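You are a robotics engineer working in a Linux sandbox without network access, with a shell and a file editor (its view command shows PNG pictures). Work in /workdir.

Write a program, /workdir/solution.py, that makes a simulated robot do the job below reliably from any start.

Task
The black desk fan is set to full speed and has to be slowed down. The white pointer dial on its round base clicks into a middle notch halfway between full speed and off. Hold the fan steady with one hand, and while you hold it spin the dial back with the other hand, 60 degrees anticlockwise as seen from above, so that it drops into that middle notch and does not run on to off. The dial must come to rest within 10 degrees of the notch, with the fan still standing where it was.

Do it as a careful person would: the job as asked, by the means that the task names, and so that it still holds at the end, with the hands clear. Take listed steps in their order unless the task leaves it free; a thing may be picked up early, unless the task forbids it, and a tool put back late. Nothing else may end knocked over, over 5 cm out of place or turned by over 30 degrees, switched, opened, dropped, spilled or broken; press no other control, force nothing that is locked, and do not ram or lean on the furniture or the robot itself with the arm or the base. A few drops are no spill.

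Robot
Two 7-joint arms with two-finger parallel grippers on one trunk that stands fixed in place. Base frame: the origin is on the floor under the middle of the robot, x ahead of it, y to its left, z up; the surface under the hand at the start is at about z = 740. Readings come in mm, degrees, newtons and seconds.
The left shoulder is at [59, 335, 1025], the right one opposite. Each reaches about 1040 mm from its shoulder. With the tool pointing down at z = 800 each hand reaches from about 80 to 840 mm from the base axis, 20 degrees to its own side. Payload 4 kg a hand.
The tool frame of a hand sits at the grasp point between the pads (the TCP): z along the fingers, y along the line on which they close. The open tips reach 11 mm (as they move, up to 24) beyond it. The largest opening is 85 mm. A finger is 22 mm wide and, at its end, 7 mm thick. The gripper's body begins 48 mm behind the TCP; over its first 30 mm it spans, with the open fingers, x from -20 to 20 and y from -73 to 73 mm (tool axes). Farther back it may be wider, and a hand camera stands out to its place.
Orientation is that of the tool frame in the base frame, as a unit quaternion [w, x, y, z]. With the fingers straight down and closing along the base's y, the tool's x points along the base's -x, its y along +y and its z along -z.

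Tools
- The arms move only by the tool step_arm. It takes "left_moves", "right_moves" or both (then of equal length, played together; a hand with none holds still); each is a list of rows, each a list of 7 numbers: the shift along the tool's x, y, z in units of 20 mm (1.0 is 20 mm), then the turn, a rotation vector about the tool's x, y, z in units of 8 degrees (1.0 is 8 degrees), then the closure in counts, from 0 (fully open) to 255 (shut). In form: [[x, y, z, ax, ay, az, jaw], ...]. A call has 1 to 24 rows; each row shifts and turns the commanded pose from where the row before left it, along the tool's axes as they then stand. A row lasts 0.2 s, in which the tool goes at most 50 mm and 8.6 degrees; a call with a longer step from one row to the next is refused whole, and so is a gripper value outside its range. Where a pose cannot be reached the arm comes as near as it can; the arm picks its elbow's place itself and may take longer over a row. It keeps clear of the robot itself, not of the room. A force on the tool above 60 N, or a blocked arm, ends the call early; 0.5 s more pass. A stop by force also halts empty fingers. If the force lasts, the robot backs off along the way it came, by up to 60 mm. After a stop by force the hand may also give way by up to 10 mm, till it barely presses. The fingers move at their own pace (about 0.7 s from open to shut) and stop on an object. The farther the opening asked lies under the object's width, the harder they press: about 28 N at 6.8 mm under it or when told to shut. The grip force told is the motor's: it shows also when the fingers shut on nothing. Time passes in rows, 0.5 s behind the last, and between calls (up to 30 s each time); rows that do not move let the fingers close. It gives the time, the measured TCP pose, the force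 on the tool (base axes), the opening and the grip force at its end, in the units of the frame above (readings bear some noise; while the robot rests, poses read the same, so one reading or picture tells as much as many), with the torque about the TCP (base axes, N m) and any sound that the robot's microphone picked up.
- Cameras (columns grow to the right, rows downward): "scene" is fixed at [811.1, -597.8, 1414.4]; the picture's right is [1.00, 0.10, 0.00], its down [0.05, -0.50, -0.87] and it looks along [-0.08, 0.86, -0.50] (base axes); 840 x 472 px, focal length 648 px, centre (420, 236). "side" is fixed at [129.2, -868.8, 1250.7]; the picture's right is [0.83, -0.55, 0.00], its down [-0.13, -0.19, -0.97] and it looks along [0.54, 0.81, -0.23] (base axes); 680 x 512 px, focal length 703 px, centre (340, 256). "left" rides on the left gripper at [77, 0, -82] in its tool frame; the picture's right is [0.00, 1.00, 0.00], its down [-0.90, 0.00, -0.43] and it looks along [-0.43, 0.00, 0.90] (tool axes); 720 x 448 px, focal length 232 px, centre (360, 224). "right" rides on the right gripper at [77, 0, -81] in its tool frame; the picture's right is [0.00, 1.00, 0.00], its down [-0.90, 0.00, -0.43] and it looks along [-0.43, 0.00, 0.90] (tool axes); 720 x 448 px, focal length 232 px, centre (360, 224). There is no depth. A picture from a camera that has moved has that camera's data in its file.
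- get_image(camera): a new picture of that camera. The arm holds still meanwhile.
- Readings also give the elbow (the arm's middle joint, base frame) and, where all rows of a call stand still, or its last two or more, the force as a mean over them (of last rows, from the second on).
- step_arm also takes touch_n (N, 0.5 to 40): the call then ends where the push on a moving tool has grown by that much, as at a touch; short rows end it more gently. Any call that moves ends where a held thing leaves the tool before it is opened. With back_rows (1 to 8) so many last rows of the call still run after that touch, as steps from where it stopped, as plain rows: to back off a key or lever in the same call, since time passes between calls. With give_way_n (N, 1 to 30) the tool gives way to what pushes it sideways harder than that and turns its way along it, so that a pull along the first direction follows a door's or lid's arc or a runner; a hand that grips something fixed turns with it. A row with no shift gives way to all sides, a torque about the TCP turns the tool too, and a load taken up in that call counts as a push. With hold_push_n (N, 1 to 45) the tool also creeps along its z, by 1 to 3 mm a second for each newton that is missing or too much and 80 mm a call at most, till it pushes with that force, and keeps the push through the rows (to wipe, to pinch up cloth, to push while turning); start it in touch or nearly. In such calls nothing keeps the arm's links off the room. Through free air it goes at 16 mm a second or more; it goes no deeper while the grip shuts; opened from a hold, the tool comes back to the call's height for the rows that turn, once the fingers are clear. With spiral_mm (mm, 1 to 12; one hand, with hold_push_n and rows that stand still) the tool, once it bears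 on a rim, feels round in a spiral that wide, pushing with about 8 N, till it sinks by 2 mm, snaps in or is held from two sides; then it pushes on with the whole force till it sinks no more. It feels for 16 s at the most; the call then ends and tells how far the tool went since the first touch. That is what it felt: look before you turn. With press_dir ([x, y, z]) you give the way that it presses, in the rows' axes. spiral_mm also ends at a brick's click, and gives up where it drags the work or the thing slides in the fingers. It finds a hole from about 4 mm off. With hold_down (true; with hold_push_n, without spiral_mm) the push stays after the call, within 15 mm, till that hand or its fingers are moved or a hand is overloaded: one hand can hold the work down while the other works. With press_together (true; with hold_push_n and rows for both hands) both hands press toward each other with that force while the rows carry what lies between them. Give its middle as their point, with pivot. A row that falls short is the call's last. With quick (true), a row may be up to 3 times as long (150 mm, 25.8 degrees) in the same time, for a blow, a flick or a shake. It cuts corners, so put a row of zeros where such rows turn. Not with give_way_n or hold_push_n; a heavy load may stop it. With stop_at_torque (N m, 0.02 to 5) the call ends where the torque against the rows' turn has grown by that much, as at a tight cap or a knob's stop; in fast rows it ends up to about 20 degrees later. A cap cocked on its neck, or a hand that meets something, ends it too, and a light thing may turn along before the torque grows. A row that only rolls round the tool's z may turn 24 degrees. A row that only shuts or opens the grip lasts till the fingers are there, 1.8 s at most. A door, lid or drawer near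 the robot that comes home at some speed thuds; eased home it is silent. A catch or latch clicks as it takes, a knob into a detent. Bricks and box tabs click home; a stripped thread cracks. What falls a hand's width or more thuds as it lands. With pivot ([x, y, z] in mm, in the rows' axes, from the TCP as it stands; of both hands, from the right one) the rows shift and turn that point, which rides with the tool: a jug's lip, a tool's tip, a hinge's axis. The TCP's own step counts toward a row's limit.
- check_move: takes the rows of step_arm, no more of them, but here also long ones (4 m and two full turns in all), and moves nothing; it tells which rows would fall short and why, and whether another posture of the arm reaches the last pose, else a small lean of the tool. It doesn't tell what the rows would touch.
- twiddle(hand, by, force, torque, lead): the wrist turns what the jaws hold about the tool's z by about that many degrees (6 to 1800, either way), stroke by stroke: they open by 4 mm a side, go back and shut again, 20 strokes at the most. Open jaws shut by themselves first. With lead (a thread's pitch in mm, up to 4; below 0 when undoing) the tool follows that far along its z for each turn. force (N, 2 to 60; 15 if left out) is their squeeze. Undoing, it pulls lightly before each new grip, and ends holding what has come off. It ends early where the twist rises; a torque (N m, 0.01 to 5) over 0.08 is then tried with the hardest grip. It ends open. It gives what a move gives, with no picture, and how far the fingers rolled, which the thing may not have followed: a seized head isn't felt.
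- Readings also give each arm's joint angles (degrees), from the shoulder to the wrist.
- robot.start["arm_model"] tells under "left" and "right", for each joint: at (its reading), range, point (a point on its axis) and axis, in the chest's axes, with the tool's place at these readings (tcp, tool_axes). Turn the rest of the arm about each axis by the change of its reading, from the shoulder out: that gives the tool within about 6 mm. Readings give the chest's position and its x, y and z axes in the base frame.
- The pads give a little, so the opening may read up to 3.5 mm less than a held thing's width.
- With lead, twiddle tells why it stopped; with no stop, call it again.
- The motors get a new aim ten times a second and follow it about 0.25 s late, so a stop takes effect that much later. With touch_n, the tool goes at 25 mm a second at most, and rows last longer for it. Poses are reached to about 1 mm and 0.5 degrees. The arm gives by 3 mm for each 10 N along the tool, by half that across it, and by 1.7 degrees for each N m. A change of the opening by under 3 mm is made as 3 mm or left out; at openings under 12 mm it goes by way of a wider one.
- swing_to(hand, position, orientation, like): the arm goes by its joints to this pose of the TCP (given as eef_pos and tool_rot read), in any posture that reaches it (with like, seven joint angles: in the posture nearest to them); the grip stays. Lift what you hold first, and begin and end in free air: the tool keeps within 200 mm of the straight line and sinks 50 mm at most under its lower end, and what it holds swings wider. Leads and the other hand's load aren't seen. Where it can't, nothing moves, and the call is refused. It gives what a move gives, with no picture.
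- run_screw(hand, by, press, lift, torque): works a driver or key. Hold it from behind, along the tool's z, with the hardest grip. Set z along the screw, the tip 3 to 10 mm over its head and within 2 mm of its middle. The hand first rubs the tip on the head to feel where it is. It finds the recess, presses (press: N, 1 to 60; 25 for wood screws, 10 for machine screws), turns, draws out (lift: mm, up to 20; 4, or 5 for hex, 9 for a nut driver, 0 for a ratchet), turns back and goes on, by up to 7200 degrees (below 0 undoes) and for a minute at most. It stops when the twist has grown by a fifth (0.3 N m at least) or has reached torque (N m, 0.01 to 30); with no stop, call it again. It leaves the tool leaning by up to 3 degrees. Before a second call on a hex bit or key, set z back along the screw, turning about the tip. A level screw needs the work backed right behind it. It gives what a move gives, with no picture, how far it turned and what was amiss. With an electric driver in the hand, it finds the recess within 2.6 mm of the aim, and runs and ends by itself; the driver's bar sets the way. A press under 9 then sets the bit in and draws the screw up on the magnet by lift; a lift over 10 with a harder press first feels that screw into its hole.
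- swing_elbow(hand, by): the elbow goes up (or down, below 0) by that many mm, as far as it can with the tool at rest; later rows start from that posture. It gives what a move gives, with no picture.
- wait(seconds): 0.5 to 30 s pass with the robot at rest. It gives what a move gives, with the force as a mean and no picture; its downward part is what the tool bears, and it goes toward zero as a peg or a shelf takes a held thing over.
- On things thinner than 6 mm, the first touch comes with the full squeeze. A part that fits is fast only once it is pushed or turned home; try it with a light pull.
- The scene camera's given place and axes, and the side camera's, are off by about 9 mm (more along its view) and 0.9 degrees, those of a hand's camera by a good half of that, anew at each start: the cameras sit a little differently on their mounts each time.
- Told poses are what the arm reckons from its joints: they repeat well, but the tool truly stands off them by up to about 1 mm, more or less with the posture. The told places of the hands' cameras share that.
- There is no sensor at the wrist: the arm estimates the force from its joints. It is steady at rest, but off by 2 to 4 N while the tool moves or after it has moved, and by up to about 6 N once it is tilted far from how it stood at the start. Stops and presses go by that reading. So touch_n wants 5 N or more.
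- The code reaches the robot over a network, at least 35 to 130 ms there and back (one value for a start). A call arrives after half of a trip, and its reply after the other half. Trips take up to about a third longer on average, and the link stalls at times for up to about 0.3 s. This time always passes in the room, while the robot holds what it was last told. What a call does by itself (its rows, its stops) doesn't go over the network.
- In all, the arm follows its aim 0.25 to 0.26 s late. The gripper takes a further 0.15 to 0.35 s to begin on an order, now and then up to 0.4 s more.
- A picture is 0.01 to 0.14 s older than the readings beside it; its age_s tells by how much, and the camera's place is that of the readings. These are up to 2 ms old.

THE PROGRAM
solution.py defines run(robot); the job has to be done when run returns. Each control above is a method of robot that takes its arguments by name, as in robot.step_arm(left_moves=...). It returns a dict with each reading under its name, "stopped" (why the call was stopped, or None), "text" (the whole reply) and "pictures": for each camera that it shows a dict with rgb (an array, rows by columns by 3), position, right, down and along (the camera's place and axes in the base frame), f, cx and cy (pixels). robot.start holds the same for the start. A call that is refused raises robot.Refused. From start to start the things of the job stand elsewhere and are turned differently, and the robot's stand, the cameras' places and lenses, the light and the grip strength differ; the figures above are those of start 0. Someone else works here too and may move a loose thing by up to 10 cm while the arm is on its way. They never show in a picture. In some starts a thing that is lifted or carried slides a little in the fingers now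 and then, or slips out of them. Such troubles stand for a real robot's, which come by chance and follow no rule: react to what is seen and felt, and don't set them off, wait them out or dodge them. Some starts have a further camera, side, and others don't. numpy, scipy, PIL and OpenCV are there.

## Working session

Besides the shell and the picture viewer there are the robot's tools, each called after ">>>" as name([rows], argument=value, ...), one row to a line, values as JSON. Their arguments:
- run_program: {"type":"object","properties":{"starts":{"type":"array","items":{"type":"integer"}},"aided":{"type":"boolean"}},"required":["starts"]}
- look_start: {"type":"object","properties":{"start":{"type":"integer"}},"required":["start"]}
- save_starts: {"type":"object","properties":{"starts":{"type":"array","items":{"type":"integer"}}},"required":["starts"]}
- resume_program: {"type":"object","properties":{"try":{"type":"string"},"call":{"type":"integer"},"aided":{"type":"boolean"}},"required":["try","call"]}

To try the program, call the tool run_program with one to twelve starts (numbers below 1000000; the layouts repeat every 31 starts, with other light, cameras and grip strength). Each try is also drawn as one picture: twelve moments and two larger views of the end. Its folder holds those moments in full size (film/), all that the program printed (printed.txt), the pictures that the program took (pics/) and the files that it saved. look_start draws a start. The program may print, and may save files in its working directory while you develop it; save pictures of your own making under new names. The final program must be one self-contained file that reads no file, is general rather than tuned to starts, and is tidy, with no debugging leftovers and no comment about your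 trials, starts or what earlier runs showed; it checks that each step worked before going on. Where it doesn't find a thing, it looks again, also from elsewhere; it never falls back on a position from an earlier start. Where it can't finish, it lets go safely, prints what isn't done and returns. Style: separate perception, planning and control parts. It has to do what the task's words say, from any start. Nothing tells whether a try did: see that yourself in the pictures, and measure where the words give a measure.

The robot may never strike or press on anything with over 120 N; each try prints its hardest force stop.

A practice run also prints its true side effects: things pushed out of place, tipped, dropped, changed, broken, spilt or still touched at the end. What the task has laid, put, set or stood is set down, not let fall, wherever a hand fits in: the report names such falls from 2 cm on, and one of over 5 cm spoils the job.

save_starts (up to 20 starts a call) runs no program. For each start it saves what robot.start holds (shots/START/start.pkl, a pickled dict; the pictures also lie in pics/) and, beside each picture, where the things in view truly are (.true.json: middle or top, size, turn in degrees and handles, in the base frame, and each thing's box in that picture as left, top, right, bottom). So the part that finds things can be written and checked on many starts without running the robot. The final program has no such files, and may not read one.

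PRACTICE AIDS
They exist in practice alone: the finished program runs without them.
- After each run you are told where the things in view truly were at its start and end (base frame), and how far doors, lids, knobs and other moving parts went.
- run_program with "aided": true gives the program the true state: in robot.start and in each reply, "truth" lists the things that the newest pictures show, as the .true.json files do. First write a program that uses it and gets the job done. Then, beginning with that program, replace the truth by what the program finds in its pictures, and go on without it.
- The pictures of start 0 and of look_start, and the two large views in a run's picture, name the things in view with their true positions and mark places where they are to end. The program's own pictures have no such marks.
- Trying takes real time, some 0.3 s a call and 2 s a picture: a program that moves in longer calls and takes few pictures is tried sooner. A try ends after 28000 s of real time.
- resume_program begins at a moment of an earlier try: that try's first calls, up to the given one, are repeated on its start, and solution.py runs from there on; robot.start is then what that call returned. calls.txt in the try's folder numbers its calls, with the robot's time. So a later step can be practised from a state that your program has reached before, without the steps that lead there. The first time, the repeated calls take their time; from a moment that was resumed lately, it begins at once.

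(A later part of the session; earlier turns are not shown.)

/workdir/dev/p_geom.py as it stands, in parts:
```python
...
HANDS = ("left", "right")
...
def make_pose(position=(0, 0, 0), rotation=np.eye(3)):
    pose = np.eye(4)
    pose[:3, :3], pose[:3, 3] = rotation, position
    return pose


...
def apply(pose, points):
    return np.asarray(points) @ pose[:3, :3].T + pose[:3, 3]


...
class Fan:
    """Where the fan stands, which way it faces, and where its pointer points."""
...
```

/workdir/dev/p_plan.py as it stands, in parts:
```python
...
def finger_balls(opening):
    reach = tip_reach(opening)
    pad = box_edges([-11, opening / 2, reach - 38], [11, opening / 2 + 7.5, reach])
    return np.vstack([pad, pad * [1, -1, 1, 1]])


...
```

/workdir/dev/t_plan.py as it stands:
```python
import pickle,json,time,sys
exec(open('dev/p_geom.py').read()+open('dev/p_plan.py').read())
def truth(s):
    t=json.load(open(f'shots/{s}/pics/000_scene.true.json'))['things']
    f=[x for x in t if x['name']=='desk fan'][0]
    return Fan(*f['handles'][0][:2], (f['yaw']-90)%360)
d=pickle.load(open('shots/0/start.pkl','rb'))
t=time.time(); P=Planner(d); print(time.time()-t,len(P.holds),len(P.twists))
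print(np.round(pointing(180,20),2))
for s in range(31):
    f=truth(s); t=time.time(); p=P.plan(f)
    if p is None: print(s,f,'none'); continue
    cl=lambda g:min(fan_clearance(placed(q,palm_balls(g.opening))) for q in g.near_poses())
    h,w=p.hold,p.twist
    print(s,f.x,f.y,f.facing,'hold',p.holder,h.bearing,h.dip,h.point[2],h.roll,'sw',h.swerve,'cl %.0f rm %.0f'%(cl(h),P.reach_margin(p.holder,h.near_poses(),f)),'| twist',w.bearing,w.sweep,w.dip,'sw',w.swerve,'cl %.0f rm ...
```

View /workdir/view/a.png

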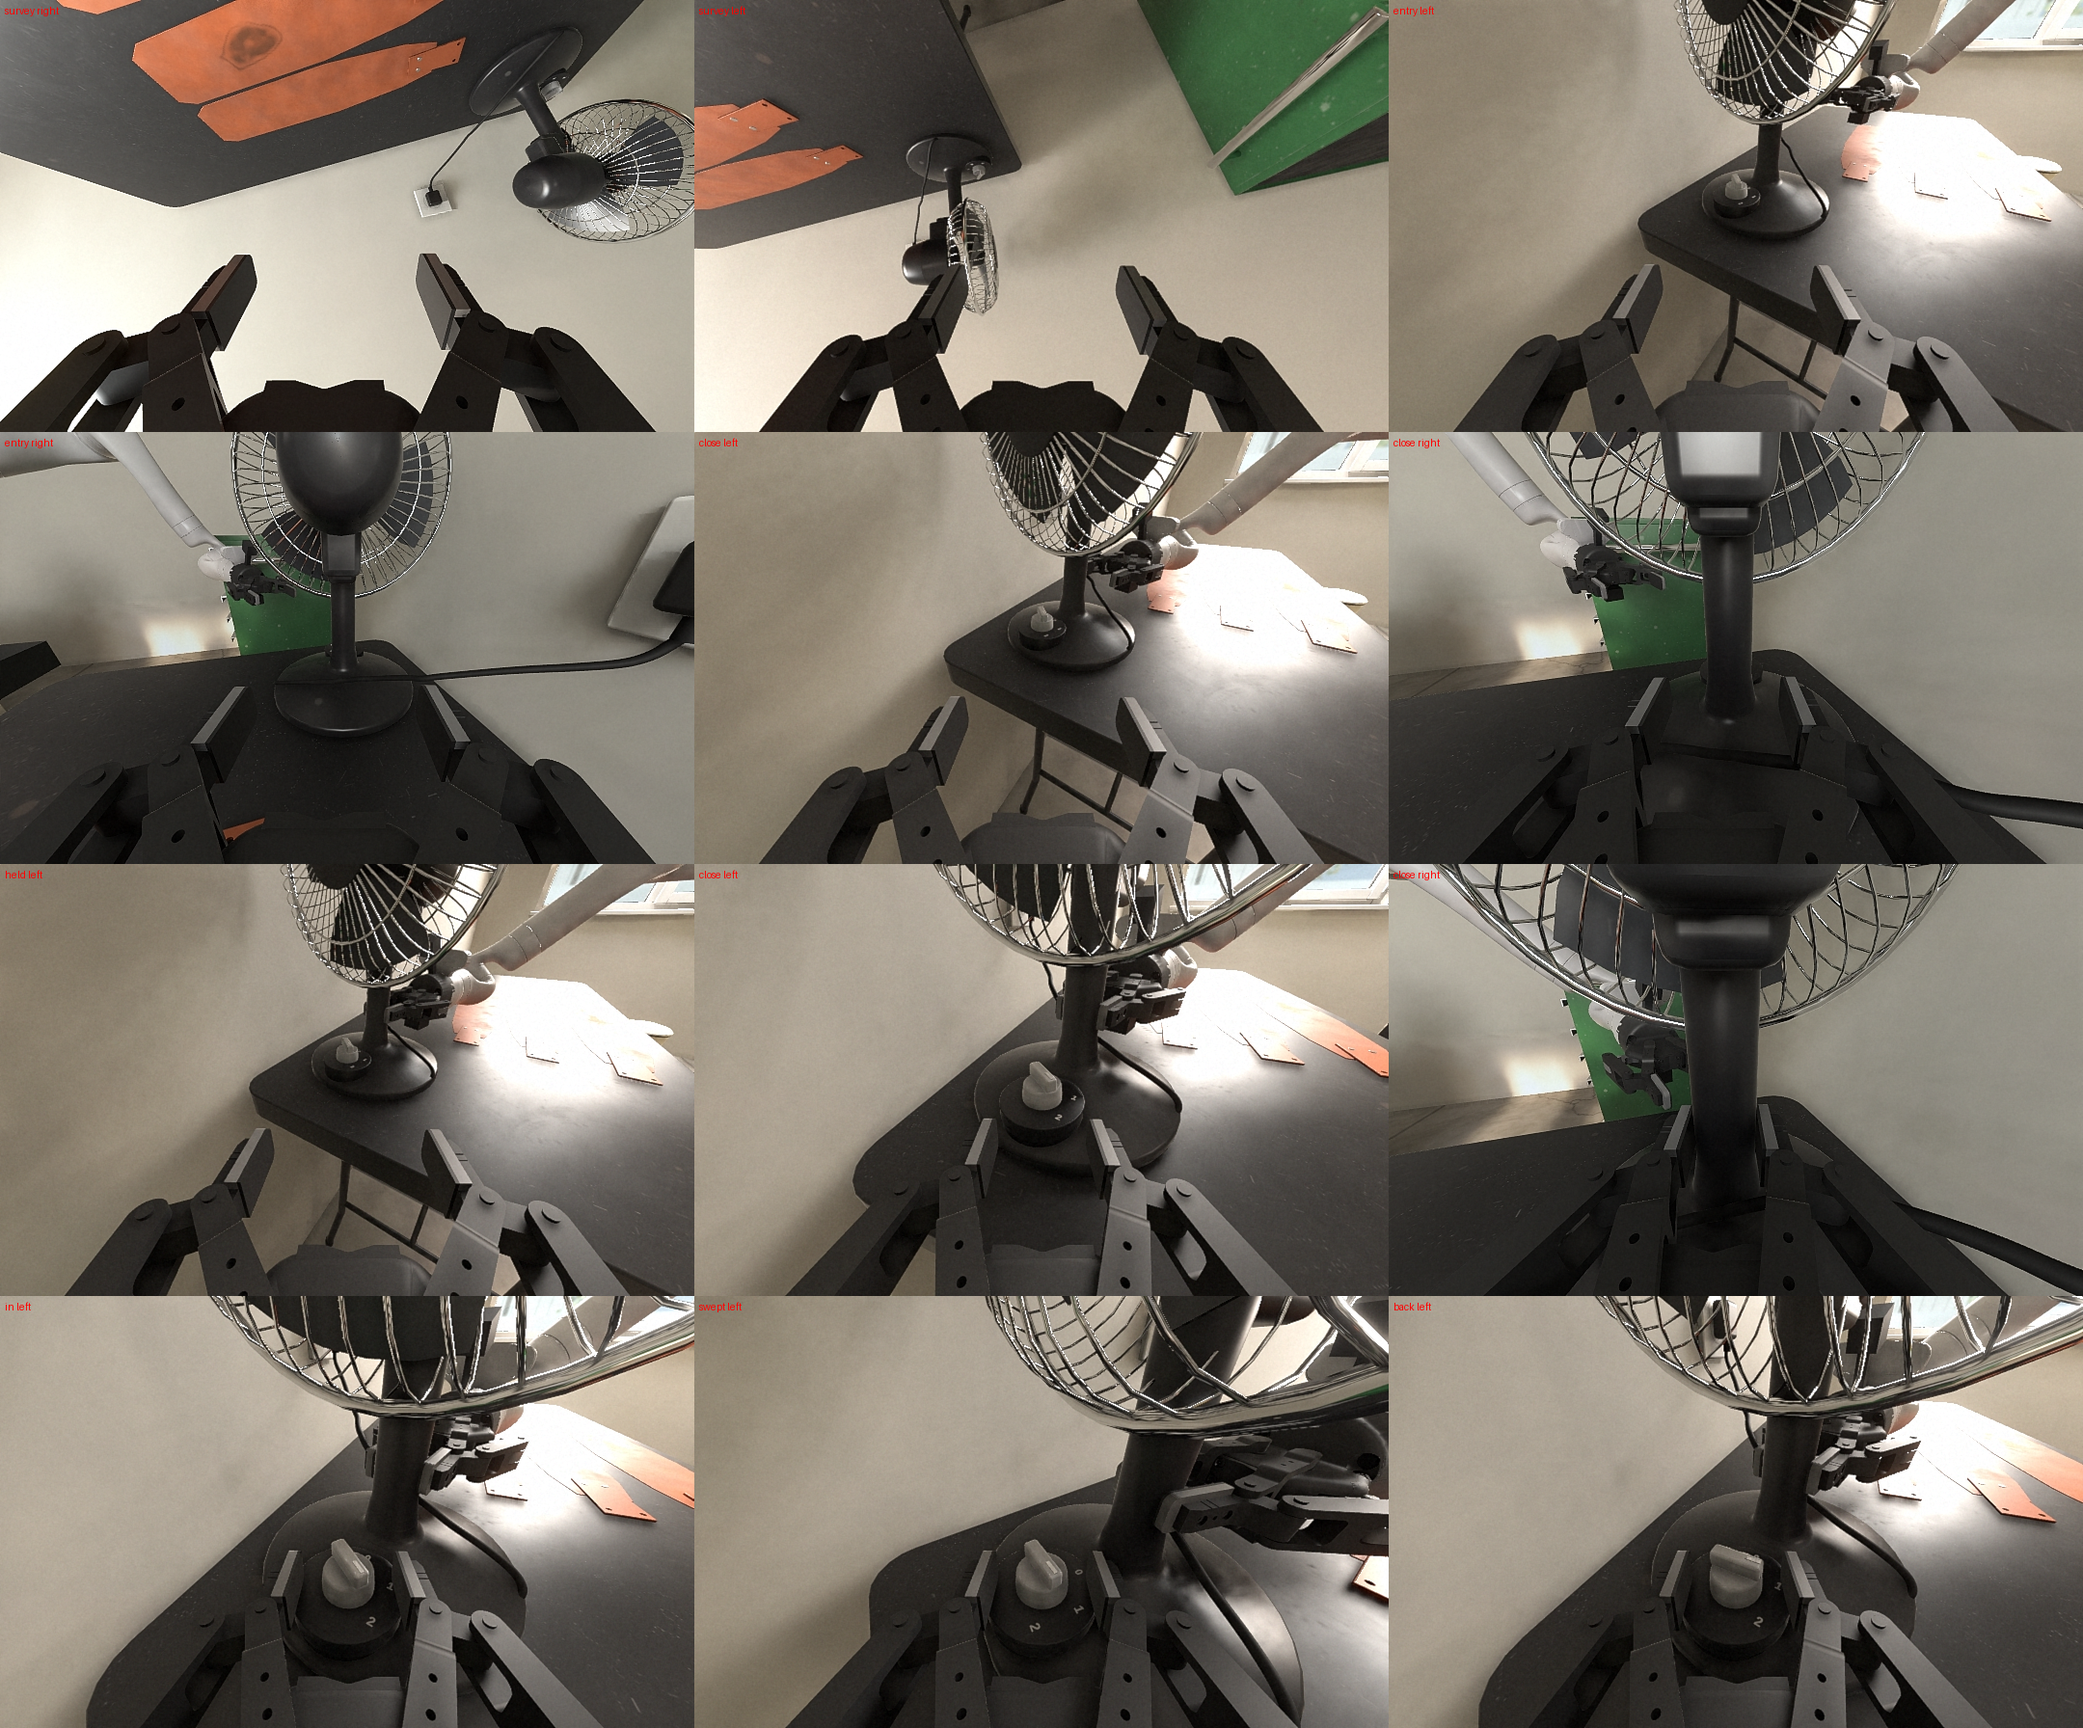

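```bash
cd /workdir && cat shots/8/pics/000_scene.true.json | head -c 2500; echo; python dev/t_plan.py
```

```text
{"time_s": 0.0, "things": [{"name": "desk fan", "centre": [780.0, 90.0, 939.0], "size": [268.0, 220.0, 399.0], "yaw": 164.0, "tilt": 0, "foot_top_z": [740.0, 1139.0], "handles": [[781.0, 95.0, 877.0]], "box": [406, 116, 613, 472]}, {"name": "desk fan speed dial", "centre": [799.0, 157.0, 787.0], "handles": [[799.0, 157.0, 786.0]], "moves": "turns", "axis": [0.0, 0.0, -1.0], "pivot": [799.0, 157.0, 776.0], "now": 120.0, "shut_open": [0.0, 120.0], "box": [503, 368, 515, 392]}, {"name": "desk fan vanes", "centre": [791.0, 130.0, 1005.0], "moves": "turns", "axis": [-0.27, -0.96, 0.0], "pivot": [784.0, 104.0, 1005.0], "now": 47860.7, "shut_open": [0.0, 180.0], "box": [423, 140, 591, 312]}, {"name": "rust-spotted fan vane", "centre": [539.0, -330.0, 742.0], "size": [520.0, 116.0, 5.0], "yaw": -89.0, "tilt": 0, "foot_top_z": [740.0, 745.0]}, {"name": "dusty fan vane", "centre": [403.0, -330.0, 742.0], "size": [520.0, 116.0, 5.0], "yaw": -92.0, "tilt": 0, "foot_top_z": [740.0, 745.0]}, {"name": "plain brown fan vane", "centre": [660.0, -330.0, 742.0], "size": [520.0, 116.0, 5.0], "yaw": -90.0, "tilt": 0, "foot_top_z": [740.0, 745.0]}, {"name": "desk fan cord", "centre": [799.0, -7.0, 818.0], "corners": [[926.0, -130.0, 900.0], [690.0, 120.0, 750.0], [680.0, 112.0, 756.0], [926.0, -130.0, 900.0]], "top_z": 900.0, "box": [409, 398, 652, 417]}, {"name": "desk fan plug", "centre": [937.0, -130.0, 930.0], "size": [36.0, 40.0, 43.0], "yaw": -90.0, "tilt": 90, "foot_top_z": [910.0, 950.0], "box": [637, 333, 674, 400]}]}
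1.8438692092895508 468 417
[[ 0.34 -0.    0.94  0.  ]
 [-0.   -1.   -0.    0.  ]
 [ 0.94  0.   -0.34  0.  ]
 [ 0.    0.    0.    1.  ]]
0 834.0 67.0 149.0 hold right 104.0 0 90 0.0 sw 0 cl 16 rm 9 | twist -44.0 60 18 sw 0 cl 18 rm 68 gap 22 t 1.3
1 787.0 26.0 177.0 hold right 84.0 0 90 16.0 sw 0 cl 11 rm 18 | twist -52.0 60 15 sw 0 cl 17 rm 216 gap 22 t 1.4
2 754.0 29.0 157.0 hold right 108.0 0 90 0.0 sw 0 cl 19 rm 28 | twist -40.0 60 18 sw 0 cl 19 rm 211 gap 25 t 1.2
3 726.0 100.0 191.0 hold left -100.0 3 85 -8.0 sw 15 cl 17 rm 25 | twist -16.0 60 18 sw -15 cl 18 rm 169 gap 21 t 2.1
4 718.0 167.0 264.0 hold left -164.0 0 90 -0.0 sw 15 cl 19 rm 67 | twist -52.0 60 15 sw 0 cl 17 rm 33 gap 23 t 1.7
5 772.0 31.0 129.0 hold right 108.0 0 90 0.0 sw 0 cl 19 rm 144 | twist -36.0 60 18 sw 0 cl 19 rm 49 gap 25 t 1.3
6 699.0 150.0 277.0 hold left -164.0 0 90 -0.0 sw 0 cl 19 rm 163 | twist -64.0 60 10 sw 0 cl 14 rm 29 gap 23 t 1.3
7 772.0 15.0 281.0 hold left -180.0 0 90 -0.0 sw 0 cl 19 rm 44 | twist -60.0 36 12 sw 0 cl 15 rm 49 gap 26 t 1.2
8 781.0 95.0 74.0 hold right -180.0 0 90 -0.0 sw 0 cl 19 rm 50 | twist 32.0 36 10 sw 15 cl 13 rm 37 gap 27 t 1.0
9 887.0 73.0 235.0 hold left -116.0 0 90 -0.0 sw 0 cl 19 rm 24 | twist -44.0 60 18 sw 0 cl 18 rm 18 gap 23 t 1.3
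10 563.0 17.0 208.0 hold left -136.0 0 90 -0.0 sw 0 cl 19 rm 73 | twist 24.0 36 10 sw 15 cl 14 rm 254 gap 25 t 2.2
11 700.0 48.0 262.0 hold left -172.0 0 90 -0.0 sw 0 cl 19 rm 48 | twist -44.0 60 18 sw 15 cl 18 rm 36 gap 26 t 1.2
12 850.0 96.0 275.0 hold left -160.0 0 90 -0.0 sw 0 cl 19 rm 39 | twist -68.0 36 10 sw 0 cl 13 rm 44 gap 22 t 1.2
13 786.0 53.0 171.0 hold right 92.0 3 85 16.0 sw 0 cl 17 rm 9 | twist -48.0 60 15 sw 0 cl 17 rm 210 gap 21 t 1.6
14 789.0 100.0 173.0 hold right 88.0 0 90 16.0 sw 0 cl 14 rm 7 | twist -52.0 60 15 sw 0 cl 17 rm 197 gap 23 t 1.4
15 842.0 58.0 154.0 hold right 100.0 3 85 8.0 sw 0 cl 17 rm 1 | twist -40.0 60 18 sw 0 cl 19 rm 110 gap 21 t 1.3
16 797.0 78.0 103.0 hold right 156.0 0 90 0.0 sw 0 cl 19 rm 13 | twist 0.0 60 12 sw 15 cl 15 rm 42 gap 21 t 1.4
17 906.0 93.0 262.0 hold left -128.0 0 90 -0.0 sw 0 cl 19 rm 71 | twist -60.0 36 12 sw 0 cl 15 rm 27 gap 19 t 1.2
18 803.0 26.0 285.0 hold left -176.0 0 90 -0.0 sw 0 cl 19 rm 56 | twist -68.0 36 10 sw 0 cl 13 rm 33 gap 26 t 1.1
19 775.0 64.0 145.0 hold right 108.0 0 90 0.0 sw 0 cl 19 rm 66 | twist -40.0 60 18 sw 0 cl 19 rm 123 gap 25 t 1.2
20 774.0 134.0 202.0 hold left -104.0 0 90 -0.0 sw 15 cl 16 rm 13 | twist -16.0 60 18 sw 0 cl 18 rm 154 gap 22 t 1.2
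21 726.0 134.0 259.0 hold left -128.0 0 90 -0.0 sw 0 cl 19 rm 227 | twist -48.0 60 15 sw 0 cl 17 rm 41 gap 22 t 1.2
22 859.0 48.0 98.0 hold right 124.0 0 90 0.0 sw 0 cl 19 rm 107 | twist 16.0 36 15 sw 0 cl 17 rm 41 gap 21 t 1.3
23 789.0 81.0 172.0 hold right 88.0 0 90 16.0 sw 0 cl 14 rm 15 | twist -52.0 60 15 sw 0 cl 17 rm 193 gap 23 t 1.8
24 745.0 140.0 282.0 hold left -172.0 0 90 -0.0 sw 0 cl 19 rm 107 | twist -52.0 36 15 sw 0 cl 17 rm 23 gap 25 t 1.4
25 822.0 -3.0 100.0 hold right 116.0 0 90 0.0 sw 0 cl 19 rm 166 | twist 8.0 36 18 sw 0 cl 18 rm 54 gap 23 t 2.0
26 761.0 132.0 218.0 hold left -112.0 0 90 -0.0 sw 0 cl 19 rm 72 | twist -40.0 60 18 sw 0 cl 19 rm 152 gap 23 t 1.6
27 909.0 30.0 74.0 hold right 164.0 0 90 0.0 sw 0 cl 19 rm 11 | twist 48.0 36 8 sw 0 cl 8 rm 1 gap 20 t 1.7
28 771.0 87.0 201.0 hold left -104.0 0 90 -0.0 sw 0 cl 16 rm 19 | twist -16.0 60 18 sw 0 cl 18 rm 173 gap 22 t 1.8
29 584.0 68.0 242.0 hold left -164.0 0 90 -0.0 sw 0 cl 19 rm 82 | twist -16.0 60 18 sw 30 cl 18 rm 128 gap 32 t 5.0
30 711.0 118.0 231.0 hold left -136.0 0 90 -0.0 sw 0 cl 19 rm 56 | twist -40.0 60 18 sw 0 cl 19 rm 185 gap 24 t 1.8
```

```bash
cd /workdir && cat > dev/cords.py <<'E'
import pickle,json,numpy as np,sys
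from PIL import Image,ImageDraw
rows=[]
for s in range(31):
    t=json.load(open(f'shots/{s}/pics/000_scene.true.json'))['things']
    f=[x for x in t if x['name']=='desk fan'][0]
    rows.append(((f['yaw']-90)%360,s,f))
rows.sort(key=lambda r:r[0])
print([(r[1],r[0]) for r in rows])
sel=rows[int(sys.argv[1]):int(sys.argv[2])]
S=Image.new('RGB',(660*3,480*((len(sel)+2)//3)))
for i,(a,s,f) in enumerate(sel):
    d=pickle.load(open(f'shots/{s}/start.pkl','rb')); p=d['pictures']['scene']
    P=np.array([800,20,850.])-p['position']; u=p['cx']+p['f']*P@p['right']/(P@p['along']); v=p['cy']+p['f']*P@p['down']/(P@p['along'])
    im=Image.fromarray((255*(p['rgb']/255.)**0.6).astype('uint8')).crop((int(u-190),int(v-130),int(u+250),int(v+190))).resize((660,480),Image.LANCZOS)
    ImageDraw.Draw(im).text((5,5),f'{s} facing {a} {f["handles"][0]}',fill=(255,0,0)); S.paste(im,(660*(i%3),480*(i//3)))
S.save('view/a.png')
E
python dev/cords.py 0 12
```

```text
[(8, 74.0), (27, 74.0), (22, 98.0), (25, 100.0), (16, 103.0), (5, 129.0), (19, 145.0), (0, 149.0), (15, 154.0), (2, 157.0), (13, 171.0), (23, 172.0), (14, 173.0), (1, 177.0), (3, 191.0), (28, 201.0), (20, 202.0), (10, 208.0), (26, 218.0), (30, 231.0), (9, 235.0), (29, 242.0), (21, 259.0), (11, 262.0), (17, 262.0), (4, 264.0), (12, 275.0), (6, 277.0), (7, 281.0), (24, 282.0), (18, 285.0)]
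```

View /workdir/view/a.png

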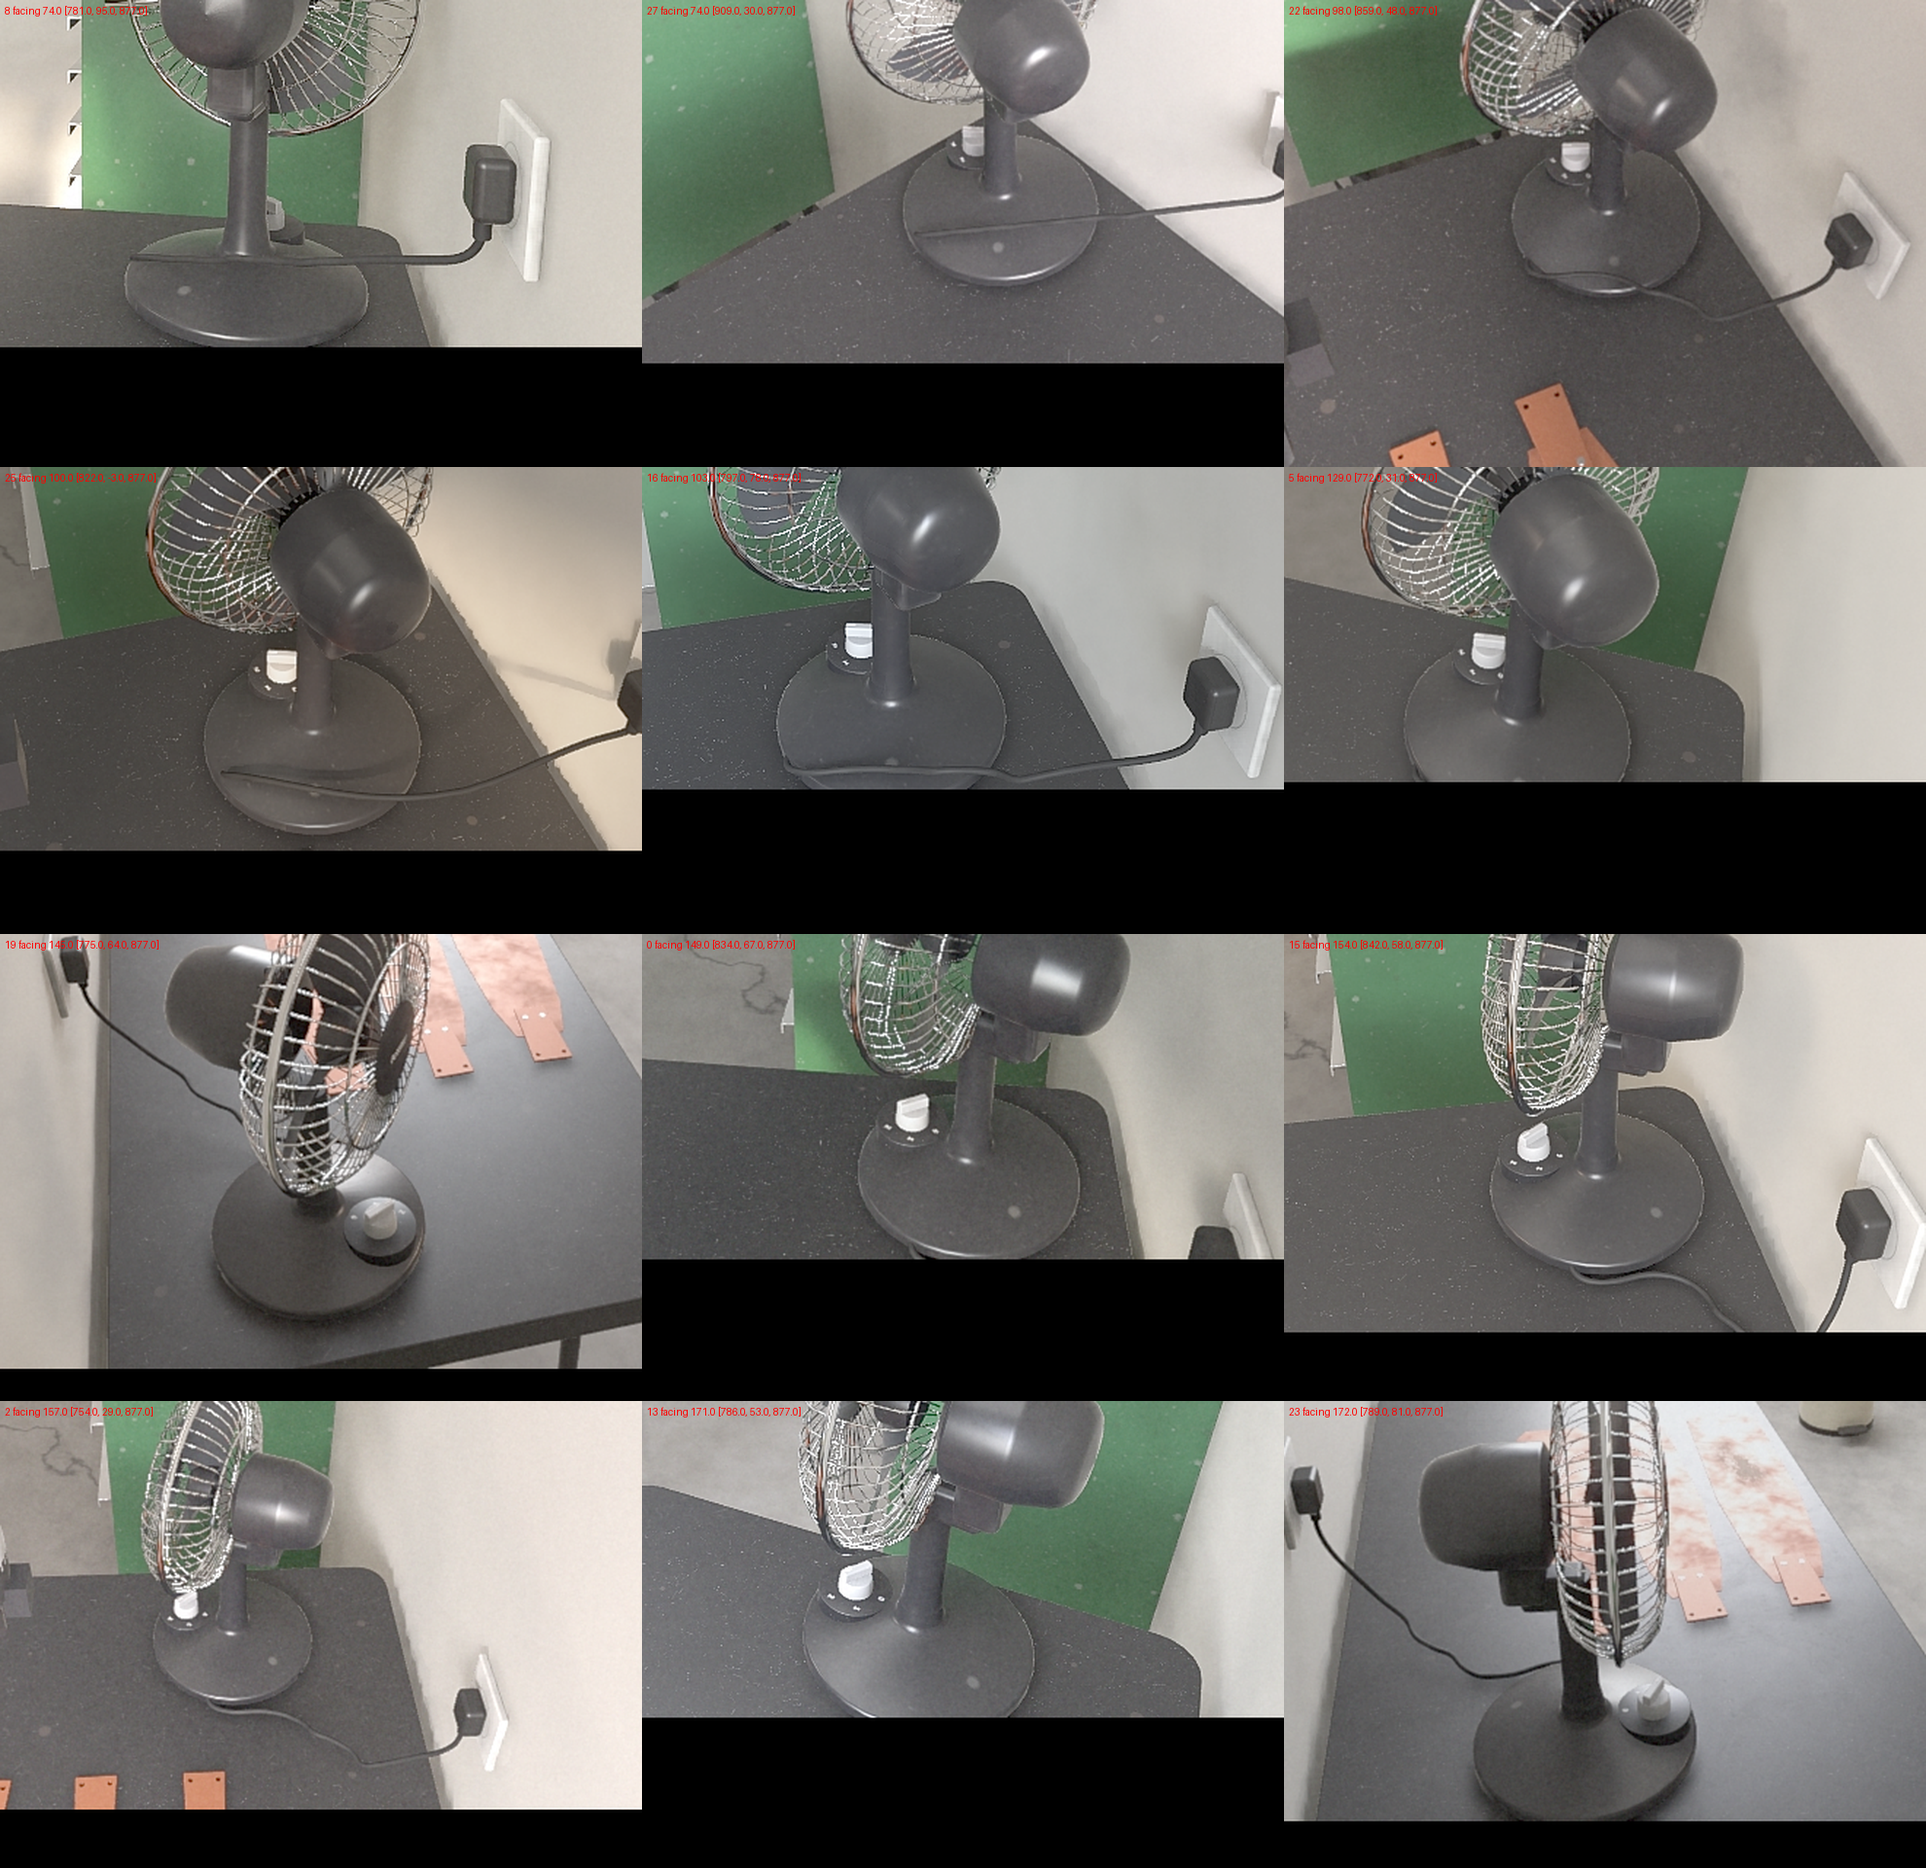

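```bash
cd /workdir && cat > dev/cordtab.py <<'E'
import pickle,json,numpy as np,sys,glob
exec(open('dev/p_geom.py').read())
rows=[]
for s in range(31):
    T={}
    for fn in glob.glob(f'shots/{s}/pics/*.true.json'):
        for t in json.load(open(fn))['things']: T[t['name']]=t
    f=T['desk fan']; fan=Fan(*f['handles'][0][:2],(f['yaw']-90)%360)
    c=T.get('desk fan cord'); p=T.get('desk fan plug')
    loc=c and np.round(apply(np.linalg.inv(fan.pose),c['corners'])).astype(int).tolist()
    a=apply(fan.pose,[-12,100,15])
    rows.append((fan.facing,s,fan.x,fan.y,p and p['centre'],p and round(np.linalg.norm(a-(np.array(p['centre'])+[-11,0,-30]))),c and np.round(apply(np.linalg.inv(fan.pose),c['centre'])).tolist(),loc,[ (k[:6],v['centre'][:2]) for k,v in T.items() if k.startswith('dusty')]))
for r in sorted(rows): print(*r)
E
python dev/cordtab.py
```

```text
74.0 8 781.0 95.0 [937.0, -130.0, 930.0] 373 [-93.0, -45.0, 78.0] [[-176, -201, 160], [-1, 94, 10], [-11, 102, 16], [-176, -201, 160]] [('dusty ', [403.0, -330.0])]
74.0 27 909.0 30.0 None None None None []
98.0 22 859.0 48.0 None None [-138.0, 11.0, 54.0] [[-240, -84, 154], [0, 88, 12], [-15, 109, 7], [-242, -84, 160]] [('dusty ', [453.0, -380.0])]
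100.0 25 822.0 -3.0 None None [-116.0, -36.0, 64.0] [[-207, -172, 154], [1, 88, 12], [-11, 96, 19], [-210, -170, 160]] [('dusty ', [503.0, -380.0])]
103.0 16 797.0 78.0 None None [-130.0, -8.0, 66.0] [[-240, -128, 154], [0, 88, 12], [-17, 108, 10], [-243, -128, 160]] [('dusty ', [453.0, -330.0])]
129.0 5 772.0 31.0 None None None None [('dusty ', [453.0, -430.0])]
145.0 19 775.0 64.0 None None [-168.0, 94.0, 49.0] [[-303, 83, 154], [0, 88, 12], [-8, 107, 7], [-305, 85, 160]] [('dusty ', [453.0, -380.0])]
149.0 0 834.0 67.0 None None None None [('dusty ', [453.0, -380.0])]
154.0 15 842.0 58.0 None None None None [('dusty ', [453.0, -380.0])]
157.0 2 754.0 29.0 None None [-168.0, 127.0, 50.0] [[-305, 150, 154], [0, 88, 12], [-4, 102, 8], [-306, 152, 160]] [('dusty ', [453.0, -430.0])]
171.0 13 786.0 53.0 None None None None [('dusty ', [503.0, -430.0])]
172.0 23 789.0 81.0 None None None None [('dusty ', [503.0, -330.0])]
173.0 14 789.0 100.0 None None None None [('dusty ', [453.0, -380.0])]
177.0 1 787.0 26.0 None None None None [('dusty ', [503.0, -380.0])]
191.0 3 726.0 100.0 None None None None [('dusty ', [453.0, -380.0])]
201.0 28 771.0 87.0 None None None None [('dusty ', [503.0, -380.0])]
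202.0 20 774.0 134.0 None None None None [('dusty ', [403.0, -330.0])]
208.0 10 563.0 17.0 [937.0, -230.0, 930.0] 376 [-105.0, 245.0, 72.0] [[-205, 387, 154], [0, 88, 12], [0, 88, 12], [-205, 389, 160]] [('dusty ', [403.0, -430.0])]
218.0 26 761.0 132.0 None None None None [('dusty ', [503.0, -330.0])]
231.0 30 711.0 118.0 None None None None [('dusty ', [403.0, -330.0])]
235.0 9 887.0 73.0 None None None None [('dusty ', [503.0, -380.0])]
242.0 29 584.0 68.0 [937.0, -180.0, 930.0] 357 [18.0, 270.0, 58.0] [[57, 417, 154], [0, 89, 12], [0, 89, 12], [58, 418, 160]] [('dusty ', [403.0, -380.0])]
259.0 21 726.0 134.0 None None None None [('dusty ', [403.0, -330.0])]
262.0 11 700.0 48.0 None None None None [('dusty ', [453.0, -380.0])]
262.0 17 906.0 93.0 None None None None [('dusty ', [503.0, -380.0])]
264.0 4 718.0 167.0 None None None None [('dusty ', [403.0, -330.0])]
275.0 12 850.0 96.0 None None None None [('dusty ', [453.0, -380.0])]
277.0 6 699.0 150.0 None None [153.0, 180.0, 70.0] [[312, 241, 160], [1, 109, 9], [0, 88, 12], [312, 241, 160]] [('dusty ', [453.0, -330.0])]
281.0 7 772.0 15.0 None None None None [('dusty ', [503.0, -430.0])]
282.0 24 745.0 140.0 None None None None [('dusty ', [453.0, -330.0])]
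285.0 18 803.0 26.0 None None None None [('dusty ', [503.0, -380.0])]
```

```bash
cd /workdir && cat > dev/common.py <<'E'
import pickle,json,glob,sys,time
from PIL import Image,ImageDraw
exec(open('dev/p_geom.py').read()+open('dev/p_plan.py').read())
def load(run): return pickle.load(open(run+'/shots.pkl','rb'))
def true_fan(tr):
    f=tr['desk fan']; k=tr['desk fan speed dial']; a=np.radians(f['yaw']-90)
    c=(np.array(f['handles'][0][:2])+np.array(k['pivot'][:2])-65*np.array([np.cos(a),np.sin(a)]))/2
    return Fan(*c,(f['yaw']-90)%360,pointer=180-k['now'])
def cam_pose(p): return make_pose(p['position'],np.transpose([p['right'],p['down'],p['along']]))
def proj(p,P,cam=None):
    q=apply(np.linalg.inv(cam_pose(p) if cam is None else cam),P); return np.c_[p['cx']+p['f']*q[:,0]/q[:,2],p['cy']+p['f']*q[:,1]/q[:,2]]
E
cat > dev/t1.py <<'E'
exec(open('dev/common.py').read())
S=Image.new('RGB',(1800,4*480))
i=0
for run in ['runs/006_start1','runs/006_start3','runs/006_start10','runs/006_start17']:
    for s in load(run):
        if s['tag']=='survey' and s['cam'] in HANDS:
            p=s['pic']; m=np.linalg.inv(s['tool'])@cam_pose(p)
            print(run,s['cam'],np.round(m[:3,3],1),np.round(Rotation.from_matrix(m[:3,:3]).as_euler('xyz',degrees=True),2),p['f'],p['cx'],p['cy'],s['opening'],[k for k in p if k!='rgb'])
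            im=Image.fromarray((255*(p['rgb']/255.)**0.6).astype('uint8')).crop((180,240,540,432)).resize((900,480),Image.BICUBIC); d=ImageDraw.Draw(im)
            uv=proj(p,apply(s['tool'],finger_balls(s['opening'])[:,:3]))
            for u,v in (uv-[180,240])*2.5: d.ellipse([u-1.5,v-1.5,u+1.5,v+1.5],fill=(255,0,0))
            S.paste(im,(900*(i%2),480*(i//2))); i+=1
S.save('view/a.png')
E
python dev/t1.py
```

```text
runs/006_start1 right [ 76.5  -0.6 -81. ] [-2.554e+01 -5.000e-02  8.995e+01] 232.0 360.0 224.0 85.2 ['position', 'right', 'down', 'along', 'f', 'cx', 'cy', 'age_s']
runs/006_start1 left [ 76.3   1.  -82.3] [-25.48   0.3   89.87] 232.0 360.0 224.0 85.2 ['position', 'right', 'down', 'along', 'f', 'cx', 'cy', 'age_s']
runs/006_start3 right [ 76.4  -0.4 -81.5] [-25.59  -0.18  89.98] 232.0 360.0 224.0 85.3 ['position', 'right', 'down', 'along', 'f', 'cx', 'cy', 'age_s']
runs/006_start3 left [ 76.3   0.8 -81.7] [-2.547e+01  5.000e-02  8.997e+01] 232.0 360.0 224.0 85.3 ['position', 'right', 'down', 'along', 'f', 'cx', 'cy', 'age_s']
runs/006_start10 right [ 76.2  -0.9 -81.2] [-25.46  -0.1   90.03] 232.0 360.0 224.0 85.1 ['position', 'right', 'down', 'along', 'f', 'cx', 'cy', 'age_s']
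runs/006_start10 left [ 76.6   1.4 -81.9] [-25.51   0.1   90.07] 232.0 360.0 224.0 85.1 ['position', 'right', 'down', 'along', 'f', 'cx', 'cy', 'age_s']
runs/006_start17 right [ 76.5  -0.6 -81.3] [-25.41  -0.16  90.06] 232.0 360.0 224.0 85.2 ['position', 'right', 'down', 'along', 'f', 'cx', 'cy', 'age_s']
runs/006_start17 left [ 76.5   0.6 -81.6] [-2.541e+01 -6.000e-02  8.996e+01] 232.0 360.0 224.0 85.2 ['position', 'right', 'down', 'along', 'f', 'cx', 'cy', 'age_s']
```

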